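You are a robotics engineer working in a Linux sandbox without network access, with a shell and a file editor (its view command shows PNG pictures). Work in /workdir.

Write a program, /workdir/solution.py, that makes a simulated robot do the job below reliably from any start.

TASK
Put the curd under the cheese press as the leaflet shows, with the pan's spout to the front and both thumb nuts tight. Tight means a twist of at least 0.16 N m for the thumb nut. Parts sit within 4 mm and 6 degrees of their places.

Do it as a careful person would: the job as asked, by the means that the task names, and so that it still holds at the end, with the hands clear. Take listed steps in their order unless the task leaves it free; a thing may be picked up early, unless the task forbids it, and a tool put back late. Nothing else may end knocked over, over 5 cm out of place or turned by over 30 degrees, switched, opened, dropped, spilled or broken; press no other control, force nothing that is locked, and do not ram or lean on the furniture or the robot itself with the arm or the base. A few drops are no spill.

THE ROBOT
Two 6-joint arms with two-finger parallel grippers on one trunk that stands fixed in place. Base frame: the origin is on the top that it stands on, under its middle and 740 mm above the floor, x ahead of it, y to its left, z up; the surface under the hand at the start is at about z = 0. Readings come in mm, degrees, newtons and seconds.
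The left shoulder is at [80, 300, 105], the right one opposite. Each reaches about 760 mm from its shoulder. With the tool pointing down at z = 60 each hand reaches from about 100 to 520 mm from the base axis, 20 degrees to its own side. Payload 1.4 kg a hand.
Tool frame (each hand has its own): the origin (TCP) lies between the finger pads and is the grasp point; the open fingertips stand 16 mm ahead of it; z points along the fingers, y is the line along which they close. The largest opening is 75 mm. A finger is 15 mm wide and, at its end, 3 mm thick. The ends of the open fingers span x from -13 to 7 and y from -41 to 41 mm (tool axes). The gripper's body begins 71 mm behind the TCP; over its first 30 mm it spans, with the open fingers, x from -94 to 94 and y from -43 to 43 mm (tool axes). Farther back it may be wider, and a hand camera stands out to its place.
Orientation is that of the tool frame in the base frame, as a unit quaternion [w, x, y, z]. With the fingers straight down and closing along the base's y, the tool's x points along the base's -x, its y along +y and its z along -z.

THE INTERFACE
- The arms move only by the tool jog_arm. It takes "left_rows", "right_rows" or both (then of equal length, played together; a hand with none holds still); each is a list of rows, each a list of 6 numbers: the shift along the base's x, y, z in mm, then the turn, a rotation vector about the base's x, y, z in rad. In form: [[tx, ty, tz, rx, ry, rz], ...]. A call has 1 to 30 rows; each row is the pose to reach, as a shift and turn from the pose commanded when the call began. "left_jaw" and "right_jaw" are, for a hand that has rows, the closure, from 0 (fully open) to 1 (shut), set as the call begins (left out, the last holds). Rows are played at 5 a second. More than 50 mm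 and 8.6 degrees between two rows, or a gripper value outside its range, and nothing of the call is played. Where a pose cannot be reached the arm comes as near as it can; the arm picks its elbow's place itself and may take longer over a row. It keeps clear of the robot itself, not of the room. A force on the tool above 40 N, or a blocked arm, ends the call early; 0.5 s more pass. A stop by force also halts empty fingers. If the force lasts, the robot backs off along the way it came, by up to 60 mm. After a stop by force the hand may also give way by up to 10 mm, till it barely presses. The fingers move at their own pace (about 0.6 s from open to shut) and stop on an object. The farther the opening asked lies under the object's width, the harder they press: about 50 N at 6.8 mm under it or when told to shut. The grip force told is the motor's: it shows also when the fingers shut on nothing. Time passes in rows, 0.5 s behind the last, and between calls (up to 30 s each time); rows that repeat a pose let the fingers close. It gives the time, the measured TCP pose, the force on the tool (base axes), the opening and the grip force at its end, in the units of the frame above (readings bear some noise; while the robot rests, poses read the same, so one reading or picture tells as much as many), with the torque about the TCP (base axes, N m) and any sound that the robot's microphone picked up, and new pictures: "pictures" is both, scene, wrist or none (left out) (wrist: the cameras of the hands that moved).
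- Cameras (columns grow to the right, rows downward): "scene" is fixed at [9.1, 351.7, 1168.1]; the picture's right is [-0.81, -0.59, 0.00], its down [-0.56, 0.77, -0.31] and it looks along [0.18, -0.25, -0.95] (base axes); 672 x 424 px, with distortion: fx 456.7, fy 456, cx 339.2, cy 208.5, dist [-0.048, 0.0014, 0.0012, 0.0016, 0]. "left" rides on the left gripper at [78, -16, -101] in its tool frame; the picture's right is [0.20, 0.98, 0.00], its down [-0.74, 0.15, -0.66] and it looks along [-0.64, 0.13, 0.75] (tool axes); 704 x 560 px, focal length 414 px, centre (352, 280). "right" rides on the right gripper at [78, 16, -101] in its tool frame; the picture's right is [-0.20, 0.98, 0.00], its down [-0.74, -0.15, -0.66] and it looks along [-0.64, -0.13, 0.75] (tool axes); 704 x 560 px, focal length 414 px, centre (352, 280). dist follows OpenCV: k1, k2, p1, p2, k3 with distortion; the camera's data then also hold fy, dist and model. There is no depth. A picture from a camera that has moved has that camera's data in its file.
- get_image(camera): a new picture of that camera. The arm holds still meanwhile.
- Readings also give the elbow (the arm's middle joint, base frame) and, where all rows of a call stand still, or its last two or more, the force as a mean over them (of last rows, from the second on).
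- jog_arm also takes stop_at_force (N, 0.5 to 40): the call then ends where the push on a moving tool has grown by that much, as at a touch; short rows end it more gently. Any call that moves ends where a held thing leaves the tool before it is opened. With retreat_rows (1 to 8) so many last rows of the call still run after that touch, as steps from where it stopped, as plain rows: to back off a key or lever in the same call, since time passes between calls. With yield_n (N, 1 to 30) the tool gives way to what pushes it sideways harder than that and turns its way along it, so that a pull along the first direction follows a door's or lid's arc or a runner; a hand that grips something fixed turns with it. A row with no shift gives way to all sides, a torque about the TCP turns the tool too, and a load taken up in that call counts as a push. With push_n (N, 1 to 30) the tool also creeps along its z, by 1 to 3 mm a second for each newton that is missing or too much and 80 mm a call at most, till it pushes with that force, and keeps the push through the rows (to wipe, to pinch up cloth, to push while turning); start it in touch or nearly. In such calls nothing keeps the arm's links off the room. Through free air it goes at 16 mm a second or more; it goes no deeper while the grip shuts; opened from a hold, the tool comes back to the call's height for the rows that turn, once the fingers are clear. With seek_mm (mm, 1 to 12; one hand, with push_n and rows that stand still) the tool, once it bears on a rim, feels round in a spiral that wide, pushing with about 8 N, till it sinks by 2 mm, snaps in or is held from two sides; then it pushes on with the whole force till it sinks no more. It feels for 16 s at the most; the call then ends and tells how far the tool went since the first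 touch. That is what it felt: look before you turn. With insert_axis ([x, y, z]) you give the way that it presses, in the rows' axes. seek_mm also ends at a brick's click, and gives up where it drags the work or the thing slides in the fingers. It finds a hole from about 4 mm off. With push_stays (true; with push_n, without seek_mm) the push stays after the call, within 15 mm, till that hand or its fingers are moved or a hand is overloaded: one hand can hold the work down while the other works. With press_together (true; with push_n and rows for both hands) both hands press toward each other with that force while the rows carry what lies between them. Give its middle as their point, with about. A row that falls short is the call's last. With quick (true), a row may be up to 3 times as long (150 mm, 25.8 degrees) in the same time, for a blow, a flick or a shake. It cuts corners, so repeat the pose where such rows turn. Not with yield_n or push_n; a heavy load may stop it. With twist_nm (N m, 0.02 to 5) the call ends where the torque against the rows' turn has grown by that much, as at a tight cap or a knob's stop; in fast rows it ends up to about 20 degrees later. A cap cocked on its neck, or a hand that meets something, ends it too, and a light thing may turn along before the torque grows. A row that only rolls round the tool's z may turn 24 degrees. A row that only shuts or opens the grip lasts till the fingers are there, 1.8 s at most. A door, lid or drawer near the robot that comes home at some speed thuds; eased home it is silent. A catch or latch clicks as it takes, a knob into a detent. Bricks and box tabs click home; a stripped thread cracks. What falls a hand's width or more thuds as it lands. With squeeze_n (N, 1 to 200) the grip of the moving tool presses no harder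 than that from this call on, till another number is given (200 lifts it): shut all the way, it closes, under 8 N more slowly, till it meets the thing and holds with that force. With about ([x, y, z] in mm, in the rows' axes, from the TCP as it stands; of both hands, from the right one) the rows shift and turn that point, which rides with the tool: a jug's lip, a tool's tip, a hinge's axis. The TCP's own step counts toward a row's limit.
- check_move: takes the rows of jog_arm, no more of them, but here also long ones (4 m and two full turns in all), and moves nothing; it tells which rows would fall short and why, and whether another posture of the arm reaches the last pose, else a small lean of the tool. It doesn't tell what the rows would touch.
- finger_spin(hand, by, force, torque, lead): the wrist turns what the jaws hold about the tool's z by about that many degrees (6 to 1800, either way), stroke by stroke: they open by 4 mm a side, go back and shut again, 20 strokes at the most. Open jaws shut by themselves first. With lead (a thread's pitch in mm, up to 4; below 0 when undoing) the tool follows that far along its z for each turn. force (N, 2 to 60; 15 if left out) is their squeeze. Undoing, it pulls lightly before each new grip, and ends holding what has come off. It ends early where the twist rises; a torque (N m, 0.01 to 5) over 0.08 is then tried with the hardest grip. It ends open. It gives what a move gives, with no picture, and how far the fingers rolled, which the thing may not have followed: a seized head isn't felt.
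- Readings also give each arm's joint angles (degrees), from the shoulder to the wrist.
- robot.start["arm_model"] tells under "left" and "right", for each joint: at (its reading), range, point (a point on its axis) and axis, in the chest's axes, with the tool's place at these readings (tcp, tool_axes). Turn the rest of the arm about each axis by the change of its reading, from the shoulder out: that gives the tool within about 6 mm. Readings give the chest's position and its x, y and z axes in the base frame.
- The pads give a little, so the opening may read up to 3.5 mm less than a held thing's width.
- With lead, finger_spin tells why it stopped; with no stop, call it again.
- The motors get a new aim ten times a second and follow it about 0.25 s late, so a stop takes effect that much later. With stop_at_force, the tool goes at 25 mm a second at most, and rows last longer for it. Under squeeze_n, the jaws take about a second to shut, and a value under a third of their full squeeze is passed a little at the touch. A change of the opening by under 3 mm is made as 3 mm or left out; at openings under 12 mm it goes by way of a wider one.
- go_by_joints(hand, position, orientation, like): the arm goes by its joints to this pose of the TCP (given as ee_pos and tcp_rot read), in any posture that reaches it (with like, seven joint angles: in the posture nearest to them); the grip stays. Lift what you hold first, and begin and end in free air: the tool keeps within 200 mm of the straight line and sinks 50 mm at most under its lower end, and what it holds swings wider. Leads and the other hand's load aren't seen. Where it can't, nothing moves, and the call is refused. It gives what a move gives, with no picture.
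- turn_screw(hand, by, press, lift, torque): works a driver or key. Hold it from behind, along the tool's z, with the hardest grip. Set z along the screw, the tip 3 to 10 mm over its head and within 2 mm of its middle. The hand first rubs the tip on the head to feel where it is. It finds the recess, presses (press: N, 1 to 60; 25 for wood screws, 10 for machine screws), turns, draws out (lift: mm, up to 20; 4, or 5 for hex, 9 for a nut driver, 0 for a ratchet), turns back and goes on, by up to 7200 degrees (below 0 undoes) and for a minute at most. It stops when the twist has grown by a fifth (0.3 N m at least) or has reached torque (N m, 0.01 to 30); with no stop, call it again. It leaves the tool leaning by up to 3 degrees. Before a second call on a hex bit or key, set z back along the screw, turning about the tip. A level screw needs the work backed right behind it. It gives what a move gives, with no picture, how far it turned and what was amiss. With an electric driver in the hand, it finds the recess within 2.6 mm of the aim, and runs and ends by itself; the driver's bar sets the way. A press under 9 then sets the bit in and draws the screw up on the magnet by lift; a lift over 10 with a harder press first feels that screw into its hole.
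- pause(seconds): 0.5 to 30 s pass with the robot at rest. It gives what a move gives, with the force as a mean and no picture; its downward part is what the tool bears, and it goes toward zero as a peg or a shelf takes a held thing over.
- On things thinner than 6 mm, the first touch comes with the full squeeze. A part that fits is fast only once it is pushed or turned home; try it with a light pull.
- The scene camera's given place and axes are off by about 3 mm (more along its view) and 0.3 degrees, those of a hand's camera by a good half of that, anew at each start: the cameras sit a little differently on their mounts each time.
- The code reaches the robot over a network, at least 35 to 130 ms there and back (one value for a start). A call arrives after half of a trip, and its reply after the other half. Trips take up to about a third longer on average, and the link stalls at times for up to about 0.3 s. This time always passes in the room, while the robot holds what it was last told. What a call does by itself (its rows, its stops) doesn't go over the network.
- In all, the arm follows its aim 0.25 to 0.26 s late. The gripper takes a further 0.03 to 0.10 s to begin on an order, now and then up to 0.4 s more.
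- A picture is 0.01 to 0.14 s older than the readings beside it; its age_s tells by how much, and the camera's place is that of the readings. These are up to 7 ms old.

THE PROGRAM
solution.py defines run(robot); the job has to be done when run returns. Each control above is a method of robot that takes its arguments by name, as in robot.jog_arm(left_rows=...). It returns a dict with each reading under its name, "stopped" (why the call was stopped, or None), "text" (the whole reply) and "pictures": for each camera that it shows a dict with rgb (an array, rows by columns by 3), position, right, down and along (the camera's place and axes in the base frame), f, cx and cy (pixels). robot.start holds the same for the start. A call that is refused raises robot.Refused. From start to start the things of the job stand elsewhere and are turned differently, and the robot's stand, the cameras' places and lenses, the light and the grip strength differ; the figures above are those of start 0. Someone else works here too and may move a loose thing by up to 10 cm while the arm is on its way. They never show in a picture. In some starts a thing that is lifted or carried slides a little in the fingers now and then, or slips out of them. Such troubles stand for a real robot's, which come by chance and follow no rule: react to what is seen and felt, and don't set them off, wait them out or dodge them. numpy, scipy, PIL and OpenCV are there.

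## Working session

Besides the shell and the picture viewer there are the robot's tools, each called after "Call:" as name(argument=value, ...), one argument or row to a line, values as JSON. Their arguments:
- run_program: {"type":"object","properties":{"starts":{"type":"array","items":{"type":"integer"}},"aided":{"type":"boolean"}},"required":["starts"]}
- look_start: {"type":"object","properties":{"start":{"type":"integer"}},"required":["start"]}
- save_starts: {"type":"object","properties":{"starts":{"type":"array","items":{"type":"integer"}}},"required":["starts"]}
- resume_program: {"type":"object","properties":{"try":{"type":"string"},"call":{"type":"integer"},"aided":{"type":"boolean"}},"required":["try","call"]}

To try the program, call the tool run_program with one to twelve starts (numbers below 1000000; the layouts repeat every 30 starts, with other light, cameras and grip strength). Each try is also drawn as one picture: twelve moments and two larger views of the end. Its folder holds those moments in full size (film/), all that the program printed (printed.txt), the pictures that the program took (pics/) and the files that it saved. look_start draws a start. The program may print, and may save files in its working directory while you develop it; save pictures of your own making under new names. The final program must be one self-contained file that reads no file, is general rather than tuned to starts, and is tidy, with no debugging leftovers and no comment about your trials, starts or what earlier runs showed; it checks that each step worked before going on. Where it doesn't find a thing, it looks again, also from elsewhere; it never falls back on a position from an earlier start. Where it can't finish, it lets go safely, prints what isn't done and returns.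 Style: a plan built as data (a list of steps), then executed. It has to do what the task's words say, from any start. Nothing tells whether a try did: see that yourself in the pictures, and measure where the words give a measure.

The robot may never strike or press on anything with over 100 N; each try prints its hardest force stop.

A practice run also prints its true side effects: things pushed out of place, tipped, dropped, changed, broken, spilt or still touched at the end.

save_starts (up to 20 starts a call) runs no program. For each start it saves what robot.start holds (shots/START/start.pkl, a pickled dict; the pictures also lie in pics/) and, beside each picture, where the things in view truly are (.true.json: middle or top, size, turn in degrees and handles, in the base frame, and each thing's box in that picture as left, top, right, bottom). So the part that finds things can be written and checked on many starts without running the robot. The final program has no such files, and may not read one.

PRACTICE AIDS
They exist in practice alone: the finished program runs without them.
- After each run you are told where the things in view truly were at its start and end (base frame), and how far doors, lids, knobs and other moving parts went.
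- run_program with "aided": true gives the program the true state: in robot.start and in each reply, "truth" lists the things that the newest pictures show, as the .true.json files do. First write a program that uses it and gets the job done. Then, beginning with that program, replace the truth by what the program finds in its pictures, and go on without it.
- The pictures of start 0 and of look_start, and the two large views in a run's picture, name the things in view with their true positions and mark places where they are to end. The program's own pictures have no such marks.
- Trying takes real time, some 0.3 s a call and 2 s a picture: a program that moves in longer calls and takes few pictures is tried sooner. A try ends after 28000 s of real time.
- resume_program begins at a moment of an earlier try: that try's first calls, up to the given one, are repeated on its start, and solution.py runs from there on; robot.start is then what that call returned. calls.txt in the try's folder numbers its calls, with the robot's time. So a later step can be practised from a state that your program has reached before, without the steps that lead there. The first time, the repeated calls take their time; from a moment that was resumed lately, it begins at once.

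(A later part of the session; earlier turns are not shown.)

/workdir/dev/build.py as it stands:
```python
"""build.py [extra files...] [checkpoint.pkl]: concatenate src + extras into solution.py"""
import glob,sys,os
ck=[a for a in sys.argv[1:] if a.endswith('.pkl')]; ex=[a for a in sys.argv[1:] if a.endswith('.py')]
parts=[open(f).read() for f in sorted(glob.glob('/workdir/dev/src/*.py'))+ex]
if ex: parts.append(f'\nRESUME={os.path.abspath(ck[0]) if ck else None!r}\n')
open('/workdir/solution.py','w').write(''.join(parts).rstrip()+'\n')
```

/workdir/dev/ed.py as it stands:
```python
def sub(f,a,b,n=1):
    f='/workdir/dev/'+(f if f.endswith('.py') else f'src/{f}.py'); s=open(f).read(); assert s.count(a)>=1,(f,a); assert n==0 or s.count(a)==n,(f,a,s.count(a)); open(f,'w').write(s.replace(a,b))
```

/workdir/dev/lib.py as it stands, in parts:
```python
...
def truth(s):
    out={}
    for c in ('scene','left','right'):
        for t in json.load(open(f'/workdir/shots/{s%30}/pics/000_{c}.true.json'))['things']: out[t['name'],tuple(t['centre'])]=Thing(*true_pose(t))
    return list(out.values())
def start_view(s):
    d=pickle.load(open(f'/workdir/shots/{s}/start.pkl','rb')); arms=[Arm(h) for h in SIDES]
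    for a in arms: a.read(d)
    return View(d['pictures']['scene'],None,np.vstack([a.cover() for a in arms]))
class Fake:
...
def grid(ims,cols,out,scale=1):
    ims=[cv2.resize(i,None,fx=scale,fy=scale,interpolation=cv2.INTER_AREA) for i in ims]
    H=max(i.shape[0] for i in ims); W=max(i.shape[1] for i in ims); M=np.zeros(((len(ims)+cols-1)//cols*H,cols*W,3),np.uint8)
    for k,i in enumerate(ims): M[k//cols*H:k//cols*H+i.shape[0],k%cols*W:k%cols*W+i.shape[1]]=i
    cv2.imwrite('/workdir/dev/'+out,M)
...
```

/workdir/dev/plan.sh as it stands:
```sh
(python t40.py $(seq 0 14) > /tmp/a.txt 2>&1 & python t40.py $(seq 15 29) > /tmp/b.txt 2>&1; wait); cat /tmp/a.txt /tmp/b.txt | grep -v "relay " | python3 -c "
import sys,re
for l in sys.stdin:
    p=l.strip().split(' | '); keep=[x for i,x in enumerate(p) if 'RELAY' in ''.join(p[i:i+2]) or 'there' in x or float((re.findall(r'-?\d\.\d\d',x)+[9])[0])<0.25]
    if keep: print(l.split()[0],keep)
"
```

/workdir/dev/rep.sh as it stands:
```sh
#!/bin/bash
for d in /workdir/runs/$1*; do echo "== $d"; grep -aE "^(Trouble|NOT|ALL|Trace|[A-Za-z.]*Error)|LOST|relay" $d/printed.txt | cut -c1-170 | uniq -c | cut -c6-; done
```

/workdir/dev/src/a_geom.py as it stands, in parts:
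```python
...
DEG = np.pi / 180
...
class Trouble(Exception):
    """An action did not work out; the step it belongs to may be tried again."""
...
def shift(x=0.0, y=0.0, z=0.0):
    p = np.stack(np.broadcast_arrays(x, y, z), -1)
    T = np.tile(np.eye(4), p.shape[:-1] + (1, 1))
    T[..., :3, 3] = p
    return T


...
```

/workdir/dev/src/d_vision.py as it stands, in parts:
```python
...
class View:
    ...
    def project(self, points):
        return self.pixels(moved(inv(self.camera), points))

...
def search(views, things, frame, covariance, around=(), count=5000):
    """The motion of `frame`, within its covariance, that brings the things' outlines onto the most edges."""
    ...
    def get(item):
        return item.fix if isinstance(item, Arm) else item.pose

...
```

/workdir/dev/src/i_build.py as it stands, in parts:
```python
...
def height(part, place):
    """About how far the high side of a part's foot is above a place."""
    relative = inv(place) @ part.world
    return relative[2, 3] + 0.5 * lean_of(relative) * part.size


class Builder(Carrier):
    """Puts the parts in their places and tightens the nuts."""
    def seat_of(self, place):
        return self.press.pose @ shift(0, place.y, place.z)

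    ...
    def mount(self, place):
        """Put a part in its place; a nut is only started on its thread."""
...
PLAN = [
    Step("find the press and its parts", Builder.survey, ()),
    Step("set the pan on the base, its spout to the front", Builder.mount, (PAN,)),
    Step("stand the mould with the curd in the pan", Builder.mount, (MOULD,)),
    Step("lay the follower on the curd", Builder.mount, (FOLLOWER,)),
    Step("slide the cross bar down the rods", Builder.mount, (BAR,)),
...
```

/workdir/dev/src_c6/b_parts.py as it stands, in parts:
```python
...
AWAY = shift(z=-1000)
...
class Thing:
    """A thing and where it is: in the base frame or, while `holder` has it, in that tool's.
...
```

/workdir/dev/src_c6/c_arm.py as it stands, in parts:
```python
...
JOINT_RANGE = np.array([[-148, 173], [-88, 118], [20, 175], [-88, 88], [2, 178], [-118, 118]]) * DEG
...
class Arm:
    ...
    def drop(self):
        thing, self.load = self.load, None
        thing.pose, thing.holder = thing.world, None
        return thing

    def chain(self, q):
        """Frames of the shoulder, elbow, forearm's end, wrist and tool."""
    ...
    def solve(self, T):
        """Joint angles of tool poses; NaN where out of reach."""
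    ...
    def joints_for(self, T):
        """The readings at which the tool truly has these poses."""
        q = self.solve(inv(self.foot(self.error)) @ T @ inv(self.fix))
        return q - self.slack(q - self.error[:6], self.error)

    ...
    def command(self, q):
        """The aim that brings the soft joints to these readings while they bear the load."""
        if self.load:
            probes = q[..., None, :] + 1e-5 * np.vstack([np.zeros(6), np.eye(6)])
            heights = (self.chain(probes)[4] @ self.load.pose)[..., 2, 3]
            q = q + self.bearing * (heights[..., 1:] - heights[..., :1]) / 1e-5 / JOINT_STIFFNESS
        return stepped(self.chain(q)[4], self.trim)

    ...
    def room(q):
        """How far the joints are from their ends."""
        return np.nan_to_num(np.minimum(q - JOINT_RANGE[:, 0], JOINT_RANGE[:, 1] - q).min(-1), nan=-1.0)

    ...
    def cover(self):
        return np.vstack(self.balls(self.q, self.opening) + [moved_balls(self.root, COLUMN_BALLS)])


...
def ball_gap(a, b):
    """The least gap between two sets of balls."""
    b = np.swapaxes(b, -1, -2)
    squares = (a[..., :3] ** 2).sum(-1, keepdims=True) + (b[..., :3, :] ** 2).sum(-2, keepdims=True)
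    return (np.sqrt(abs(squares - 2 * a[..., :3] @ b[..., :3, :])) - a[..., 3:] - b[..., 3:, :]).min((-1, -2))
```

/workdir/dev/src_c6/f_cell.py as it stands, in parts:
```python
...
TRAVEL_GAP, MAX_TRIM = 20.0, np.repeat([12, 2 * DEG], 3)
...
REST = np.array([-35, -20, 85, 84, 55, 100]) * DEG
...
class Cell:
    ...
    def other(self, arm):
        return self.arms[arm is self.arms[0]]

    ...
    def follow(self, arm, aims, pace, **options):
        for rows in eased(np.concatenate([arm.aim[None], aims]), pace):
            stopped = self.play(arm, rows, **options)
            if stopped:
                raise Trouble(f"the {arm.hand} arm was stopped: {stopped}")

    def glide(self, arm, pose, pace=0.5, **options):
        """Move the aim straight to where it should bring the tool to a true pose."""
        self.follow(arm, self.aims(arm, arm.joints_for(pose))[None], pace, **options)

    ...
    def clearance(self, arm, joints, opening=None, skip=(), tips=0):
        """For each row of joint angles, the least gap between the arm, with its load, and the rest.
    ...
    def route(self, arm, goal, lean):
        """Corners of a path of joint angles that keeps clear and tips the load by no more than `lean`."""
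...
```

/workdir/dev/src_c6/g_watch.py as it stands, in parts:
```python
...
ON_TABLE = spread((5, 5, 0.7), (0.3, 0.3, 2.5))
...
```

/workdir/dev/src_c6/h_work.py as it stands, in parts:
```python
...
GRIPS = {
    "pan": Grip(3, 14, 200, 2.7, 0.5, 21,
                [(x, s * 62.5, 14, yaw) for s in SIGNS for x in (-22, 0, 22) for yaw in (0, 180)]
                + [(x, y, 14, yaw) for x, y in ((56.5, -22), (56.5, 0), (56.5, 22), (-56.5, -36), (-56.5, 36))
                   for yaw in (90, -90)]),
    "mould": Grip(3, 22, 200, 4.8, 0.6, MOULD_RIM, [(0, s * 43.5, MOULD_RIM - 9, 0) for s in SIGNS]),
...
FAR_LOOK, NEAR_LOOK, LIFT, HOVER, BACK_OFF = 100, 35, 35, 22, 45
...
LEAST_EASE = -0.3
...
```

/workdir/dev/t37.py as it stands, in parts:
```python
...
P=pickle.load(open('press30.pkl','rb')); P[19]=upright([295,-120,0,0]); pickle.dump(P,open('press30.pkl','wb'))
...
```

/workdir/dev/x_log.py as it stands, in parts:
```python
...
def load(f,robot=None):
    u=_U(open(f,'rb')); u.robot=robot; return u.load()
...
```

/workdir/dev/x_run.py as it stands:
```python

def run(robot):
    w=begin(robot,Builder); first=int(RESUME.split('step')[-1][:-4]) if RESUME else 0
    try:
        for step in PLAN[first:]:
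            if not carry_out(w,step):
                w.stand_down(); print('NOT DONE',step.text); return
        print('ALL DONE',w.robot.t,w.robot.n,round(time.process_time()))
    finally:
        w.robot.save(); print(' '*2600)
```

View /workdir/dev/v.png

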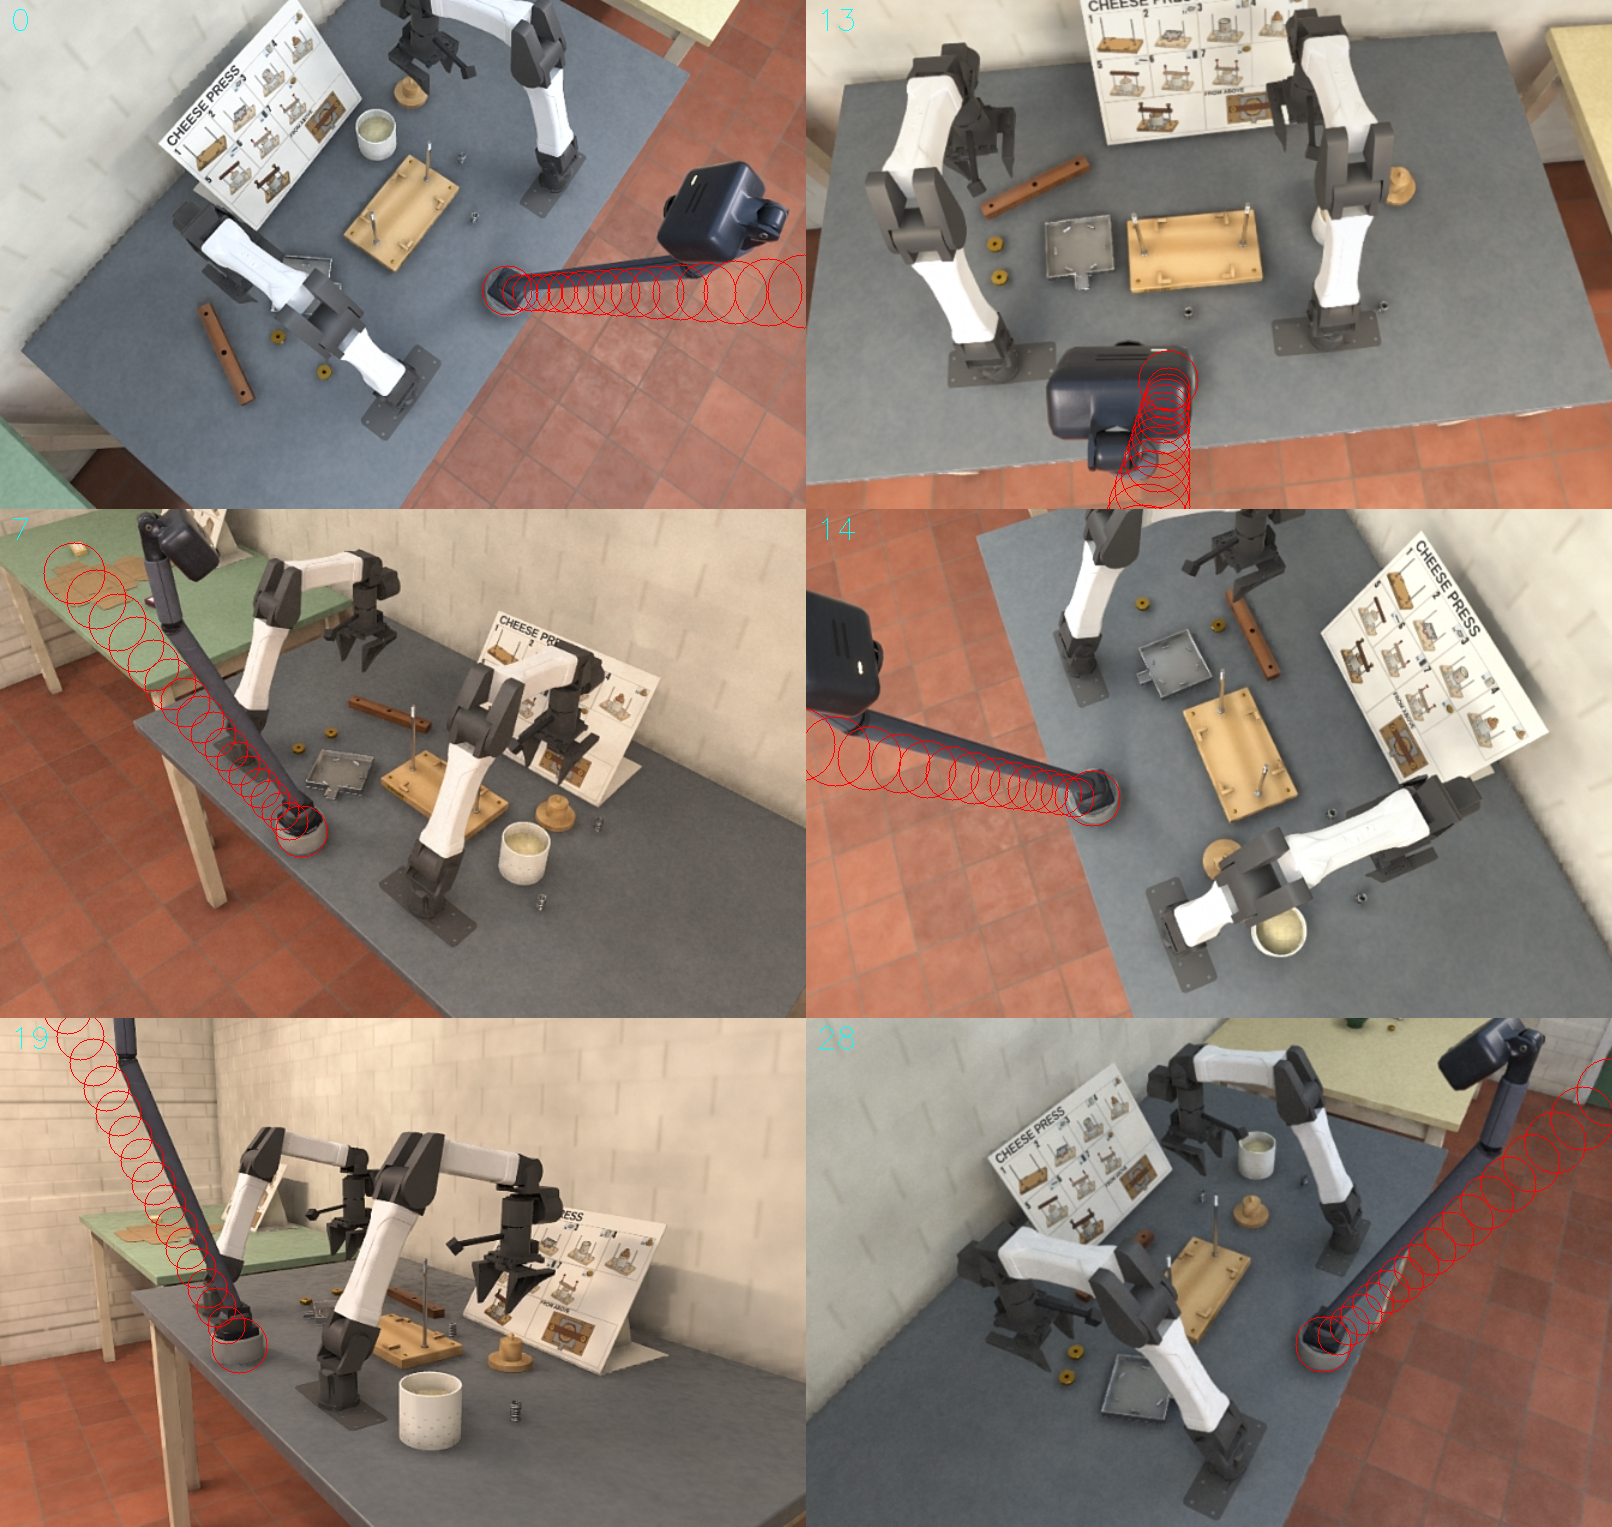

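```bash
cd /workdir/dev; python - <<'EOF'
from lib import *
def tri(obs):
    V=[(start_view(s),np.array(u)/1.2) for s,u in obs]
    r=least_squares(lambda p:np.concatenate([v.project(p[None])[0]-u for v,u in V]),[-50,0,300.]); return r.x.round(),r.fun.round()
print('knee',tri([(19,(127,42)),(28,(685,134)),(7,(170,121)),(0,(700,270)),(14,(49,213))]))
print('low',tri([(19,(226,277)),(28,(540,296)),(7,(290,285))]))
print('head',tri([(28,(669,37)),(7,(188,36)),(0,(708,210)),(13,(312,392))]))
print('top',tri([(28,(722,25)),(7,(150,20)),(0,(765,225)),(13,(315,450))]))
EOF
```

```text
knee (array([-165.,    2.,  541.]), array([ 1.,  3., -2.,  0.,  1., -0., -4., -2., -7.,  2.]))
low (array([-25.,  -3., 125.]), array([-0., -1., -3., -2., -2.,  3.]))
head (array([-116.,    2.,  657.]), array([ 2.,  6., -3., -3.,  1., -1.,  1., -4.]))
top (array([-162.,   -1.,  687.]), array([-3.,  4., -1., -0.,  4., -3., -1., -1.]))
```

```bash
cd /workdir/dev; cat > /tmp/e.py <<'EOF'
from ed import sub
sub('c_arm','''COLUMN_BALLS = [(0, 0, z, 56) for z in (-80, -35, 5)]
FIXTURE_BALLS = np.array([(-3, 0, 15, 55)] + [(-3 - 0.4 * z, 0, z, 38) for z in range(60, 700, 40)]
''','''COLUMN_BALLS = [(0, 0, z, 45) for z in (-80, -50, -20, 10)]
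# The mast with its foot and head, the arms' columns and their base plates.
FIXTURE_BALLS = np.array([(-3, 0, 15, 55), (-3, 0, 70, 42), (-165, 0, 590, 34), (-125, 0, 655, 85)]
                         + [(17 - 0.337 * z, 0, z, 33) for z in range(110, 560, 34)]
''')
sub('c_arm','''def joint_distance(a, b):''','''def limited(q):
    """The nearest joint angles that stay a little short of the joints' ends."""
    return q.clip(JOINT_RANGE[:, 0] + DEG, JOINT_RANGE[:, 1] - DEG)


def joint_distance(a, b):''')
sub('f_cell','''TRAVEL_GAP, MAX_TRIM = 20.0, np.repeat([12, 2 * DEG], 3)
''','''TRAVEL_GAP, ARM_GAP, MAX_TRIM = 20.0, 22.0, np.repeat([12, 2 * DEG], 3)
''')
sub('f_cell','''        arm.aim = arm.reading if reply["stopped"] else poses[-1]
''','''        stopped = reply["stopped"]
        if "out of reach" in reply["text"]:
            print("   OOR", [l[-110:] for l in reply["text"].split("\\n") if "out of reach" in l], self.robot.n)  #dbg
            stopped = OUT_OF_REACH
            arm.stalls.append((arm.q, 40))
        arm.aim = arm.reading if stopped else poses[-1]
''')
sub('f_cell','''        return reply["stopped"]

    def aims(self, arm, joints):
        if np.any(arm.room(joints) < -2 * DEG):
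            raise Trouble(f"the way is out of the {arm.hand} arm's reach")
        return arm.command(joints)
''','''        return stopped

    def aims(self, arm, joints):
        if np.any(arm.room(joints) < -5 * DEG):
            raise Trouble(f"the way is out of the {arm.hand} arm's reach")
        return arm.command(limited(joints))
''')
sub('f_cell','''BOUNDS = np.array([760, 740])
''','''BOUNDS = np.array([760, 740])
OUT_OF_REACH = "it came as near as it can"
''')
sub('f_cell','''                ball_gap(outer, FIXTURE_BALLS), ball_gap(hand, upper) + 6, ball_gap(every, self.other(arm).cover()) - 10]''',
'''                ball_gap(outer, FIXTURE_BALLS), ball_gap(hand, upper) + 6,
                ball_gap(every, self.other(arm).cover()) - ARM_GAP]''')
sub('f_cell','corners = self.route(arm, goal, lean)','corners = self.route(arm, limited(goal), lean)')
sub('g_watch','keep_out) > TRAVEL_GAP + 10','keep_out) > 2 * TRAVEL_GAP + ARM_GAP')
sub('h_work','''    def ease(self, arm, part, poses):
        """For each list of tool poses, how comfortably the arm takes them all: 0 is barely, 1 is well."""
        poses = np.stack(poses, -3)
        joints = arm.joints_for(poses)
        ease = ((arm.room(joints).min(-1) / DEG - 2) / 12).clip(None, 1)
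        fine = ease > LEAST_EASE
        if fine.any():
            gaps = self.clearance(arm, joints[fine].reshape(-1, 6), GRIPS[part.kind].opening, [part], tips=12)
''','''    def ease(self, arm, part, poses, leeway=0):
        """For each list of tool poses, how comfortably the arm takes them all: 0 is barely, 1 is well.

        `leeway` tells for each pose by how many degrees a joint may fall short of it.
        """
        joints = arm.joints_for(np.stack(poses, -3))
        ease = (((arm.room(joints) / DEG + leeway).min(-1) - 2) / 12).clip(None, 1)
        fine = ease > LEAST_EASE
        if fine.any():
            gaps = self.clearance(arm, limited(joints[fine]).reshape(-1, 6), GRIPS[part.kind].opening, [part], 12)
''')
sub('h_work','''        return self.ease(arm, part, [tools @ shift(z=-back) for back in (0, NEAR_LOOK, 65, FAR_LOOK)]
                         + [shift(z=LIFT) @ tools])''','''        poses = [tools @ shift(z=-back) for back in (0, NEAR_LOOK, 65, FAR_LOOK)] + [shift(z=LIFT) @ tools]
        return self.ease(arm, part, poses, (0, 1, 3, 5, 2))''')
sub('h_work','''        way = way[arm.room(way) > 0]
''','''        way = limited(way[np.isfinite(way).all(1)])
''')
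sub('h_work','''        joints = arm.joints_for(way_out).clip(*JOINT_RANGE.T)
        self.follow(arm, self.aims(arm, joints)[None], 0.25 if arm.load else 0.5)''','''        self.follow(arm, self.aims(arm, limited(arm.joints_for(way_out)))[None], 0.25 if arm.load else 0.5)''')
EOF
PYTHONPATH=. python /tmp/e.py; cat t40.py; time bash plan.sh
```

```text
from t37 import *
def debug(*a): pass
for s in map(int,sys.argv[1:]):
    w=world(s); out=[]; t0=time.time()
    def pick(c): w.c=c; out.append('%s %s %5.2f %2d'%(c.part.kind[:3],c.arm.hand[0],c.ease,round(np.arccos(-c.grasp[2,2])/DEG*np.sign(-c.grasp[2,0]))))
    def set_down(arm,spots): w.c.part.pose=spots[0]; out.append('RELAY')
    w.pick=pick; w.approach=lambda c:True; w.set_down=set_down; w.park=lambda a:None
    for step in PLAN[1:9]:
        p=step.arguments[0]
        if not [t for t in w.things if t.kind==p.kind and not t.place]: continue
        try: w.fetch(p.kind,w.seat_of(p)@shift(z=p.drop),p.entry-p.drop)
        except Trouble as t: out.append(str(t)); w.c=Choice(0,0,0,w.loose(p.kind)[0],0)
        w.c.part.pose=w.seat_of(p); w.c.part.place=p
    print(s,' | '.join(out),round(time.time()-t0),flush=True)
1 ['spr r  0.57  0', 'RELAY']
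5 ['bar l  0.66  0', 'RELAY']
6 ['bar l  0.18 30', 'nut l  0.53 -10', 'RELAY']
10 ['bar r  0.20 35', 'spr r  0.44 -10', 'RELAY']
11 ['nut l  0.59  0', 'RELAY']
12 ['spr r  0.78  0', 'RELAY']
13 ['spr r  0.43 -10', 'RELAY']
15 ['bar r  0.66  0', 'RELAY']
24 ['spr r  1.00 10', 'RELAY']
real	0m22.676s
user	0m41.469s
sys	0m2.291s
```

```bash
cd /workdir/dev; cat t37.py | head -60; grep -l viewpoint t*.py
```

```text
from lib import *
P=pickle.load(open('press30.pkl','rb')); P[19]=upright([295,-120,0,0]); pickle.dump(P,open('press30.pkl','wb'))
def world(s):
    f=Fake([(0,0,pickle.load(open(f'/workdir/shots/{s}/start.pkl','rb')))]); f.check_move=lambda **k:{'text':'every row is in reach'}; w=Builder(f)
    for a in w.arms: a.q=REST; a.opening=0
    w.press=Thing('press',P[s]); w.things=[w.press]+truth(s); return w
STEPS=(('pan',0,22,6),('mould',0,26,6),('follower',0,81,27),('bar',0,129,68.6),('spring',95,190,7.6),('spring',-95,190,7.6),('nut',95,195,2.6),('nut',-95,195,2.6))
if __name__=='__main__':
  for s in range(30):
    w=world(s); out=[]
    for kind,y,z,entry in STEPS:
        S=w.press.pose@shift(0,y,z); parts=[t for t in w.things if t.kind==kind and not t.mounted]
        if not parts: out.append(kind[:3]+' --'); continue
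        R=[(w.plan_grasp(a,p,S,entry),a,p) for p in parts for a in w.arms]
        (e,g),a,p=max(R,key=lambda r:r[0][0])
        out.append('%s %s %5.2f %2d'%(kind[:3],a.hand[0],e,round(np.arccos(-g[2,2])/DEG))+('!!' if e<=0 else '  '))
        p.pose=w.press.pose@shift(0,y,{'spring':149,'nut':179}.get(kind,z)); p.mounted=True
    print(s,P[s][:2,3],' | '.join(out),flush=True)
```

```bash
cd /workdir/dev; cat > dry.py <<'EOF'
import lib; from lib import *
from t37 import P
lib.debug=lambda *a:None; lib.checkpoint=lambda *a:None; lib.tell=lambda *a:None; lib.print=lambda *a,**k:None
class Dry(Builder):
    def play(s,arm,poses,jaw=None,**o):
        arm.aim=arm.reading=poses[-1]; q=arm.solve(poses[-1])
        if arm.load:
            q=q-(arm.solve(arm.command(q))-q)
        arm.q=q
        if jaw is not None: arm.opening=jaw or (GRIPS[s.c.part.kind].width if s.c and norm((arm.tool-s.c.part.world)[:3,3])<110 else 0); arm.spread_to=jaw or arm.spread_to
    def confirm(s,*a): pass
    def measure_hold(s,arm): return True
    def approach(s,c):
        s.c=c; s.out.append('%s %s %5.2f %2d'%(c.part.kind[:3],c.arm.hand[0],c.ease,round(np.arccos(-c.grasp[2,2])/DEG*np.sign(-c.grasp[2,0])))); return Builder.approach(s,c)
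    def set_down(s,*a): s.out[-1]+=' RELAY'; Builder.set_down(s,*a)
    def watch(s,*a):
        e=Builder.watch(s,*a)
        if len(e)<2: s.out[-1]+=' ALONE'
        return e
    def enter(s,eyes,mouth): s.glide(eyes[0],mouth@inv(eyes[0].load.pose))
    def sink(s,arm,seat): s.glide(arm,seat@inv(arm.load.pose))
    def start_thread(s,eyes,mouth): s.enter(eyes,mouth)
    def sits(s,eyes,part,place,expected,doubt=None): part.pose=s.seat_of(place); part.place=place; return True
    def inspect(s,*a): return False
    def rescan(s,*a): pass
def world(s):
    f=Fake([(0,0,pickle.load(open(f'/workdir/shots/{s}/start.pkl','rb')))]); f.check_move=lambda **k:{'text':'every row is in reach'}; w=Dry(f); w.c=None; w.out=[]
    for a in w.arms: a.q=REST; a.opening=0; a.aim=a.reading=a.chain(REST)[4]
    w.press=Thing('press',P[s]); w.things=[w.press]+truth(s); return w
def dry(w,steps):
    for step in steps:
        p=step.arguments[0]
        if not [t for t in w.things if t.kind==p.kind and not t.place]: continue
        try: w.mount(p)
        except Trouble as t:
            w.out.append('!! '+str(t))
            for a in w.arms:
                if a.load: a.drop()
                a.q=REST; a.way_out=None; a.aim=a.reading=a.chain(REST)[4]
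            t=[t for t in w.things if t.kind==p.kind and not t.place]
            if t and not any(x.place==p for x in w.things): t[0].pose=w.seat_of(p); t[0].place=p
if __name__=='__main__':
    for s in map(int,sys.argv[1:]):
        w=world(s); t0=time.time(); dry(w,PLAN[1:9])
        keep=[x for x in w.out if 'RELAY' in x or 'ALONE' in x or '!!' in x or float(x.split()[2])<0.25]
        print(s,keep,round(time.time()-t0),flush=True)
EOF
cat > plan.sh <<'EOF'
export OMP_NUM_THREADS=1 OPENBLAS_NUM_THREADS=1
(python ${1:-dry.py} $(seq 0 14) > /tmp/a.txt 2>&1 & python ${1:-dry.py} $(seq 15 29) > /tmp/b.txt 2>&1; wait); cat /tmp/a.txt /tmp/b.txt
EOF
time bash plan.sh
```

```text
0 [] 12
1 ['spr r  0.57  0 RELAY'] 11
2 [] 12
3 [] 12
4 [] 14
5 ['bar l  0.66  0 RELAY'] 12
6 ['bar l  0.18 30', 'nut l  0.53 -10 RELAY'] 12
7 [] 13
8 [] 12
9 [] 9
10 ['bar r  0.20 35', 'spr r  0.44 -10 RELAY'] 14
11 ['nut l  0.59  0 RELAY'] 19
12 ['spr r  0.78  0 RELAY'] 14
13 ['spr r  0.43 -10 RELAY'] 14
14 [] 12
15 ['bar r  0.53 20 RELAY'] 12
16 [] 14
17 [] 11
18 [] 10
19 [] 13
20 [] 11
21 [] 13
22 [] 12
23 [] 16
24 ['spr r  1.00 10 RELAY'] 13
25 [] 12
26 [] 11
27 [] 11
28 [] 12
29 [] 14
real	3m12.622s
user	5m33.799s
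sys	0m40.624s
```

```bash
cd /workdir/dev; cat > /tmp/e.py <<'EOF'
from ed import sub
sub('i_build','''            if height(part, mouth) < -3:
                return''','''            if height(part, mouth) < -3 and norm((part.world - mouth)[:2, 3]) < 6:
                return''')
sub('h_work','''        self.confirm(arm, part, ON_TABLE, 14)
        return''','''        try:
            self.confirm(arm, part, ON_TABLE, 14)
        except Trouble:
            part.pose = AWAY
            raise
        return''')
EOF
PYTHONPATH=. python /tmp/e.py; python build.py x_log.py x_run.py; rm -rf ../runs/02[6-9]_* ../runs/03[0-1]_*; df -h /workdir | tail -1
```

```text
/dev/vda        252G  9.3G   72G  12% /
```

Call:
run_program(
  starts=[43,39,40,44,46,48],
)

```text
start 43: the program ran to its end; ended at 1200 s after 855 calls; force stops 0; side effects: none; picture: runs/035_start43/film.png
truly, at the start (base frame, mm): whey pan middle [261.0, 150.0, 10.0], turned -88.0 degrees; wooden follower middle [347.0, -489.0, 32.0], turned -12.0 degrees; cross bar middle [417.0, 237.0, 10.0], turned 114.0 degrees; coil spring middle [119.0, -49.0, 15.0], turned -13.0 degrees; coil spring middle [95.0, -411.0, 15.0], turned 137.0 degrees; thumb nut middle [226.0, 305.0, 7.0], turned -13.0 degrees; thumb nut middle [297.0, 316.0, 7.0], turned 119.0 degrees; leaflet middle [607.0, -117.0, 133.0], turned -88.0 degrees
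truly, at the end (base frame, mm): whey pan middle [231.0, -70.0, 32.0], turned -90.0 degrees; curd mould middle [245.0, -70.0, 67.0], turned 62.0 degrees; wooden follower middle [244.0, -70.0, 113.0], turned 94.0 degrees; cross bar middle [245.0, -71.0, 141.0], turned 90.0 degrees; coil spring middle [244.0, -165.0, 166.0], turned -45.0 degrees; coil spring middle [245.0, 24.0, 166.0], turned -67.0 degrees; thumb nut middle [226.0, 305.0, 7.0], turned -13.0 degrees; thumb nut middle [297.0, 316.0, 7.0], turned 119.0 degrees; leaflet middle [607.0, -117.0, 133.0], turned -88.0 degrees

start 39: the program ran to its end; ended at 1391 s after 649 calls; force stops 0; side effects: none; picture: runs/035_start39/film.png
truly, at the start (base frame, mm): whey pan middle [229.0, 145.0, 10.0], turned 16.0 degrees; curd mould middle [324.0, -594.0, 41.0], turned -121.0 degrees; wooden follower middle [449.0, -278.0, 32.0], turned -69.0 degrees; cross bar middle [452.0, 87.0, 10.0], turned -68.0 degrees; coil spring middle [368.0, -264.0, 15.0], turned -73.0 degrees; thumb nut middle [266.0, 334.0, 7.0], turned 73.0 degrees; thumb nut middle [271.0, 267.0, 7.0], turned -80.0 degrees; leaflet middle [636.0, -108.0, 133.0], turned -88.0 degrees
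truly, at the end (base frame, mm): whey pan middle [281.0, -69.0, 32.0], turned -90.0 degrees; curd mould middle [293.0, -70.0, 67.0], turned 18.0 degrees; wooden follower middle [294.0, -70.0, 113.0], turned -39.0 degrees; cross bar middle [295.0, -71.0, 141.0], turned -90.0 degrees; coil spring middle [295.0, -165.0, 166.0], turned -43.0 degrees; coil spring middle [124.0, -301.0, 15.0], turned 175.0 degrees; thumb nut middle [266.0, 334.0, 7.0], turned 73.0 degrees; thumb nut middle [271.0, 267.0, 7.0], turned -80.0 degrees

start 40: the program ran to its end; ended at 1279 s after 535 calls; force stops 0; side effects: none; picture: runs/035_start40/film.png
truly, at the start (base frame, mm): whey pan middle [164.0, 137.0, 10.0], turned -20.0 degrees; curd mould middle [399.0, -307.0, 41.0], turned -9.0 degrees; wooden follower middle [202.0, -493.0, 32.0], turned -69.0 degrees; cross bar middle [406.0, -17.0, 10.0], turned -73.0 degrees; coil spring middle [397.0, -424.0, 15.0], turned -78.0 degrees; coil spring middle [142.0, -241.0, 15.0], turned -8.0 degrees; thumb nut middle [362.0, 185.0, 7.0], turned 126.0 degrees; thumb nut middle [370.0, 247.0, 7.0], turned 115.0 degrees; leaflet middle [617.0, -126.0, 133.0], turned -92.0 degrees
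truly, at the end (base frame, mm): whey pan middle [282.0, -120.0, 32.0], turned -90.0 degrees; curd mould middle [295.0, -121.0, 67.0], turned 50.0 degrees; wooden follower middle [294.0, -120.0, 113.0], turned 7.0 degrees; cross bar middle [294.0, -120.0, 141.0], turned -90.0 degrees; coil spring middle [295.0, -26.0, 166.0], turned -162.0 degrees; thumb nut middle [295.0, -215.0, 189.0], turned 142.0 degrees; thumb nut middle [295.0, -25.0, 189.0], turned 169.0 degrees; leaflet middle [617.0, -126.0, 133.0], turned -92.0 degrees

start 44: the program ran to its end; ended at 1232 s after 511 calls; force stops 0; side effects: none; picture: runs/035_start44/film.png
truly, at the start (base frame, mm): whey pan middle [235.0, 215.0, 10.0], turned -88.0 degrees; curd mould middle [224.0, -362.0, 41.0], turned 24.0 degrees; wooden follower middle [186.0, -209.0, 32.0], turned -7.0 degrees; cross bar middle [430.0, 224.0, 10.0], turned 90.0 degrees; coil spring middle [410.0, -204.0, 15.0], turned 42.0 degrees; coil spring middle [391.0, -369.0, 15.0], turned 46.0 degrees; thumb nut middle [369.0, 270.0, 7.0], turned 175.0 degrees; leaflet middle [665.0, -40.0, 133.0], turned -91.0 degrees
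truly, at the end (base frame, mm): whey pan middle [281.0, -20.0, 32.0], turned -90.0 degrees; curd mould middle [295.0, -19.0, 67.0], turned 141.0 degrees; wooden follower middle [295.0, -19.0, 113.0], turned -7.0 degrees; cross bar middle [295.0, -19.0, 141.0], turned 90.0 degrees; coil spring middle [294.0, 75.0, 166.0], turned 101.0 degrees; coil spring middle [295.0, -114.0, 166.0], turned 90.0 degrees; thumb nut middle [295.0, 75.0, 189.0], turned 25.0 degrees; thumb nut middle [295.0, -115.0, 189.0], turned 158.0 degrees

start 46: the program ran to its end; ended at 1264 s after 536 calls; force stops 0; side effects: none; picture: runs/035_start46/film.png
truly, at the start (base frame, mm): whey pan middle [252.0, 214.0, 10.0], turned 83.0 degrees; curd mould middle [208.0, -487.0, 41.0], turned 45.0 degrees; wooden follower middle [430.0, -201.0, 32.0], turned -147.0 degrees; cross bar middle [430.0, 248.0, 10.0], turned -86.0 degrees; coil spring middle [166.0, -154.0, 15.0], turned 136.0 degrees; coil spring middle [213.0, -379.0, 15.0], turned 129.0 degrees; thumb nut middle [244.0, 336.0, 7.0], turned 110.0 degrees; thumb nut middle [350.0, 378.0, 7.0], turned 103.0 degrees; leaflet middle [616.0, -43.0, 133.0], turned -89.0 degrees
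truly, at the end (base frame, mm): whey pan middle [282.0, -21.0, 32.0], turned -90.0 degrees; curd mould middle [294.0, -20.0, 67.0], turned 146.0 degrees; wooden follower middle [295.0, -20.0, 113.0], turned -86.0 degrees; cross bar middle [295.0, -20.0, 141.0], turned -90.0 degrees; coil spring middle [295.0, -114.0, 166.0], turned 137.0 degrees; coil spring middle [294.0, 75.0, 166.0], turned -116.0 degrees; thumb nut middle [295.0, 75.0, 189.0], turned 77.0 degrees; thumb nut middle [295.0, -115.0, 189.0], turned 79.0 degrees

start 48: the program ran to its end; ended at 1201 s after 490 calls; force stops 0; side effects: none; picture: runs/035_start48/film.png
truly, at the start (base frame, mm): whey pan middle [313.0, 271.0, 10.0], turned -86.0 degrees; curd mould middle [305.0, -219.0, 41.0], turned 139.0 degrees; wooden follower middle [399.0, -378.0, 32.0], turned -3.0 degrees; cross bar middle [584.0, 343.0, 10.0], turned 57.0 degrees; coil spring middle [136.0, -185.0, 15.0], turned 148.0 degrees; coil spring middle [253.0, -340.0, 15.0], turned 172.0 degrees; thumb nut middle [226.0, 425.0, 7.0], turned -132.0 degrees; thumb nut middle [463.0, 437.0, 7.0], turned -126.0 degrees; leaflet middle [623.0, -13.0, 133.0], turned -100.0 degrees
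truly, at the end (base frame, mm): whey pan middle [281.0, 30.0, 32.0], turned -90.0 degrees; curd mould middle [293.0, 30.0, 67.0], turned -160.0 degrees; wooden follower middle [294.0, 30.0, 113.0], turned 43.0 degrees; cross bar middle [295.0, 30.0, 141.0], turned -90.0 degrees; coil spring middle [295.0, -64.0, 166.0], turned 163.0 degrees; coil spring middle [294.0, 125.0, 166.0], turned -53.0 degrees; thumb nut middle [295.0, 125.0, 189.0], turned -174.0 degrees; thumb nut middle [295.0, -65.0, 189.0], turned -140.0 degrees
```

```bash
cd /workdir/dev; sed -i 's/|LOST|relay"/|LOST|relay|OOR"/' rep.sh; ./rep.sh 035; cat > lean.py <<'EOF'
import pickle,glob,sys,re
for f in sorted(glob.glob(f'/workdir/runs/{sys.argv[1]}*/log.pkl')):
    for i,(n,k,o) in enumerate(pickle.load(open(f,'rb'))):
        for l in o.get('text','').split('\n'):
            if re.search('leant|heard',l): print(f.split('/')[3],i,l[:150])
EOF
python lean.py 035
```

```text
== /workdir/runs/035_start39
 1 Trouble while trying to put the left spring on: the spring is not where it was.
 5 Trouble while trying to put the left spring on: the spring was not found.
 1 NOT DONE put the left spring on
== /workdir/runs/035_start40
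 1 ALL DONE 1278 535 97
== /workdir/runs/035_start43
 1    relay -5.0 0.32 [ 170.17 -407.27    0.      2.17]
 1    relay -5.0 0.01 [ 171.86 -415.11    0.     -2.92]
 1    relay -5.0 -0.01 [ 186.63 -375.93    0.     -2.1 ]
 1    relay -5.0 -0.1 [ 179.23 -458.08    0.      0.39]
 1 Trouble while trying to put the left spring on: the spring is not where it was.
 6 Trouble while trying to start the right thumb nut: the nut is not where it was.
 1 NOT DONE start the right thumb nut
== /workdir/runs/035_start44
 1 ALL DONE 1232 511 92
== /workdir/runs/035_start46
 1 Trouble while trying to put the left spring on: the spring is not where it was.
 1 ALL DONE 1264 536 96
== /workdir/runs/035_start48
 1 ALL DONE 1201 490 91
```

```bash
cd /workdir/dev; grep -a -A40 "STEP put the left spring on 0" ../runs/035_start39/printed.txt | cut -c1-170; grep -a "found spring" ../runs/035_start39/printed.txt | head -4; echo; grep -a -A14 "STEP start the right thumb nut 0" ../runs/035_start43/printed.txt | cut -c1-170; grep -a -A16 "STEP put the left spring on 0" ../runs/035_start43/printed.txt | cut -c1-170; ls ../runs/035_start43/dbg* | tail -8
```

```text
STEP put the left spring on 0 496 248 65
   pick spring right 0.38 tilt 30 [-2.5   4.33 25.66] [ 202.56 -364.02   -0.05   -0.  ]
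   look 0.89 [-1.55 -0.13  0.02  0.   -0.   -0.  ]
   look 0.0 [ 0.  0.  0.  0. -0. -0.]
Trouble while trying to put the left spring on: the spring is not where it was.
   found nut 0.86 0.64 [273.05 264.94  -0.1    0.  ]
   found nut 0.85 0.61 [266.88 332.13  -0.02   0.  ]
   found spring 0.35 0.12 [ 140.29 -311.18   -0.02    0.  ]
   found spring 0.2 0.0 [704. 664.   0.   0.]
   found spring 0.19 0.0 [ 28. 460.   0.   0.]
STEP put the left spring on 1 550 284 68
   sits {'mou': 0.89, 'bar': 0.92, 'fol': 0.68, 'pan': 0.88, 'spr': 0.16, 'pre': 0.89} [ 3.32  1.33  0.76 -0.07  0.38 -0.  ]
   found nut 0.87 0.79 [267.61 332.29  -0.91   0.  ]
   found nut 0.84 0.67 [272.15 263.83  -0.63   0.  ]
   found spring 0.16 0.0 [ 186. -460.    0.    0.]
   found spring 0.16 0.03 [710.46 663.74   0.    -0.  ]
   found spring 0.15 0.0 [-10. 436.   0.   0.]
Trouble while trying to put the left spring on: the spring was not found.
   found nut 0.86 0.67 [272.47 265.08  -0.09   0.  ]
   found nut 0.86 0.71 [266.73 332.73   0.04   0.  ]
   found spring 0.35 0.13 [ 139.4 -311.4   -0.     0. ]
   found spring 0.27 0.0 [ 28. 460.   0.   0.]
   found spring 0.2 0.0 [704. 662.   0.   0.]
STEP put the left spring on 2 716 360 78
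   sits {'mou': 0.79, 'bar': 0.92, 'fol': 0.6, 'pan': 0.82, 'spr': 0.2, 'pre': 0.86} [-3.65 -1.52  3.84  0.11 -0.33  0.  ]
   found nut 0.88 0.82 [266.84 332.45  -0.65   0.  ]
   found nut 0.85 0.69 [272.51 263.73  -0.46   0.  ]
   found spring 0.21 0.09 [710.6  663.64   0.     0.  ]
   found spring 0.15 0.0 [ 184. -458.    0.    0.]
   found spring 0.14 0.0 [-10. 436.   0.   0.]
Trouble while trying to put the left spring on: the spring was not found.
   found nut 0.87 0.65 [272.02 265.59  -0.31   0.  ]
   found nut 0.86 0.75 [266.28 332.92  -0.02   0.  ]
   found spring 0.28 0.13 [ 138.55 -309.09    0.     -0.  ]
   found spring 0.23 0.0 [ 24. 458.   0.   0.]
   found spring 0.2 0.0 [710. 664.   0.   0.]
STEP put the left spring on 3 896 439 88
   sits {'mou': 0.89, 'bar': 0.88, 'fol': 0.74, 'pan': 0.83, 'spr': 0.21, 'pre': 0.82} [ 3.77  1.33 -0.38 -0.29  0.99  0.  ]
   found nut 0.87 0.83 [266.98 332.39  -0.97   0.  ]
   found nut 0.86 0.76 [272.45 264.76  -1.01   0.  ]
   found spring 0.2 0.09 [710.11 664.03   0.    -0.  ]
   found spring 0.64 0.9 [ 368.49 -267.22   -0.05    0.  ]
   found spring 0.6 0.81 [ 202.56 -364.02   -0.05   -0.  ]
   found spring 0.35 0.12 [ 140.29 -311.18   -0.02    0.  ]
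   found spring 0.2 0.0 [704. 664.   0.   0.]

STEP start the right thumb nut 0 877 664 123
   pick nut right 0.35 tilt 40 [-1.66 -6.21 17.66] [225.92 308.85  -0.35   0.  ]
   look 0.48 [ -3.37 -10.26  -0.62  -0.04   0.01   0.  ]
Trouble while trying to start the right thumb nut: the nut is not where it was.
   found nut 0.87 0.75 [226.22 308.46  -0.26   0.  ]
   found nut 0.85 0.75 [296.53 319.28  -0.18   0.  ]
STEP start the right thumb nut 1 937 701 125
   pick nut right 0.36 tilt 40 [-1.66 -6.21 17.66] [226.22 308.46  -0.26   0.  ]
   look 0.5 [ -3.61 -10.55  -0.51  -0.03  -0.02   0.  ]
Trouble while trying to start the right thumb nut: the nut is not where it was.
   found nut 0.87 0.69 [225.89 308.59  -0.23   0.  ]
   found nut 0.85 0.69 [296.36 319.27  -0.18   0.  ]
STEP start the right thumb nut 2 994 736 128
   pick nut right 0.36 tilt 40 [-1.66 -6.21 17.66] [225.89 308.59  -0.23   0.  ]
   look 0.49 [ -4.52 -10.65  -0.53  -0.01   0.02   0.  ]
STEP put the left spring on 0 560 287 73
   relay -5.0 0.32 [ 170.17 -407.27    0.      2.17]
   pick spring right 0.32 tilt 0 [-0.  0. 27.] [  95.35 -410.89   -0.01   -0.  ]
   look 0.64 [-3.49  1.04 -0.03 -0.01 -0.01 -0.  ]
   relay -5.0 0.01 [ 171.86 -415.11    0.     -2.92]
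   pick spring right 0.01 tilt 30 [ 4.83 -1.29 25.66] [  91.86 -409.85   -0.03   -0.  ]
   look 0.86 [ 0.79  0.42  0.04 -0.01 -0.01 -0.  ]
   relay -5.0 -0.01 [ 186.63 -375.93    0.     -2.1 ]
   pick spring right -0.01 tilt 20 [ 0.89 -3.3  26.4 ] [  92.64 -409.43    0.     -0.  ]
   look 1.0 [ 0.73  2.28 -0.    0.02 -0.    0.  ]
   relay -5.0 -0.1 [ 179.23 -458.08    0.      0.39]
   pick spring right -0.1 tilt 30 [ 4.33 -2.5  25.66] [  93.37 -407.15   -0.     -0.  ]
   look 0.8 [-0.45 -2.19 -0.01 -0.01  0.    0.  ]
   look 0.0 [ 0.  0.  0. -0. -0. -0.]
Trouble while trying to put the left spring on: the spring is not where it was.
   found nut 0.87 0.75 [225.92 308.85  -0.35   0.  ]
   found nut 0.86 0.72 [296.3  320.1   -0.32   0.  ]
../runs/035_start43/dbg0652end.jpg
../runs/035_start43/dbg0661end.jpg
../runs/035_start43/dbg0670confirm.jpg
../runs/035_start43/dbg0706confirm.jpg
../runs/035_start43/dbg0741confirm.jpg
../runs/035_start43/dbg0778confirm.jpg
../runs/035_start43/dbg0814confirm.jpg
../runs/035_start43/dbg0851confirm.jpg
```

```bash
cd /workdir/dev; python -c "
from lib import *
R='/workdir/runs/035_start'
a=sorted(glob.glob(R+'39/dbg025*confirm.jpg')); print(a)
grid([cv2.imread(f) for f in [R+'43/dbg0670confirm.jpg']+a[-2:]+[R+'39/film/'+sorted(os.listdir(R+'39/film'))[-1]]],2,'v.png',0.6)"
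```

```text
['/workdir/runs/035_start39/dbg0251confirm.jpg', '/workdir/runs/035_start39/dbg0254confirm.jpg']
```

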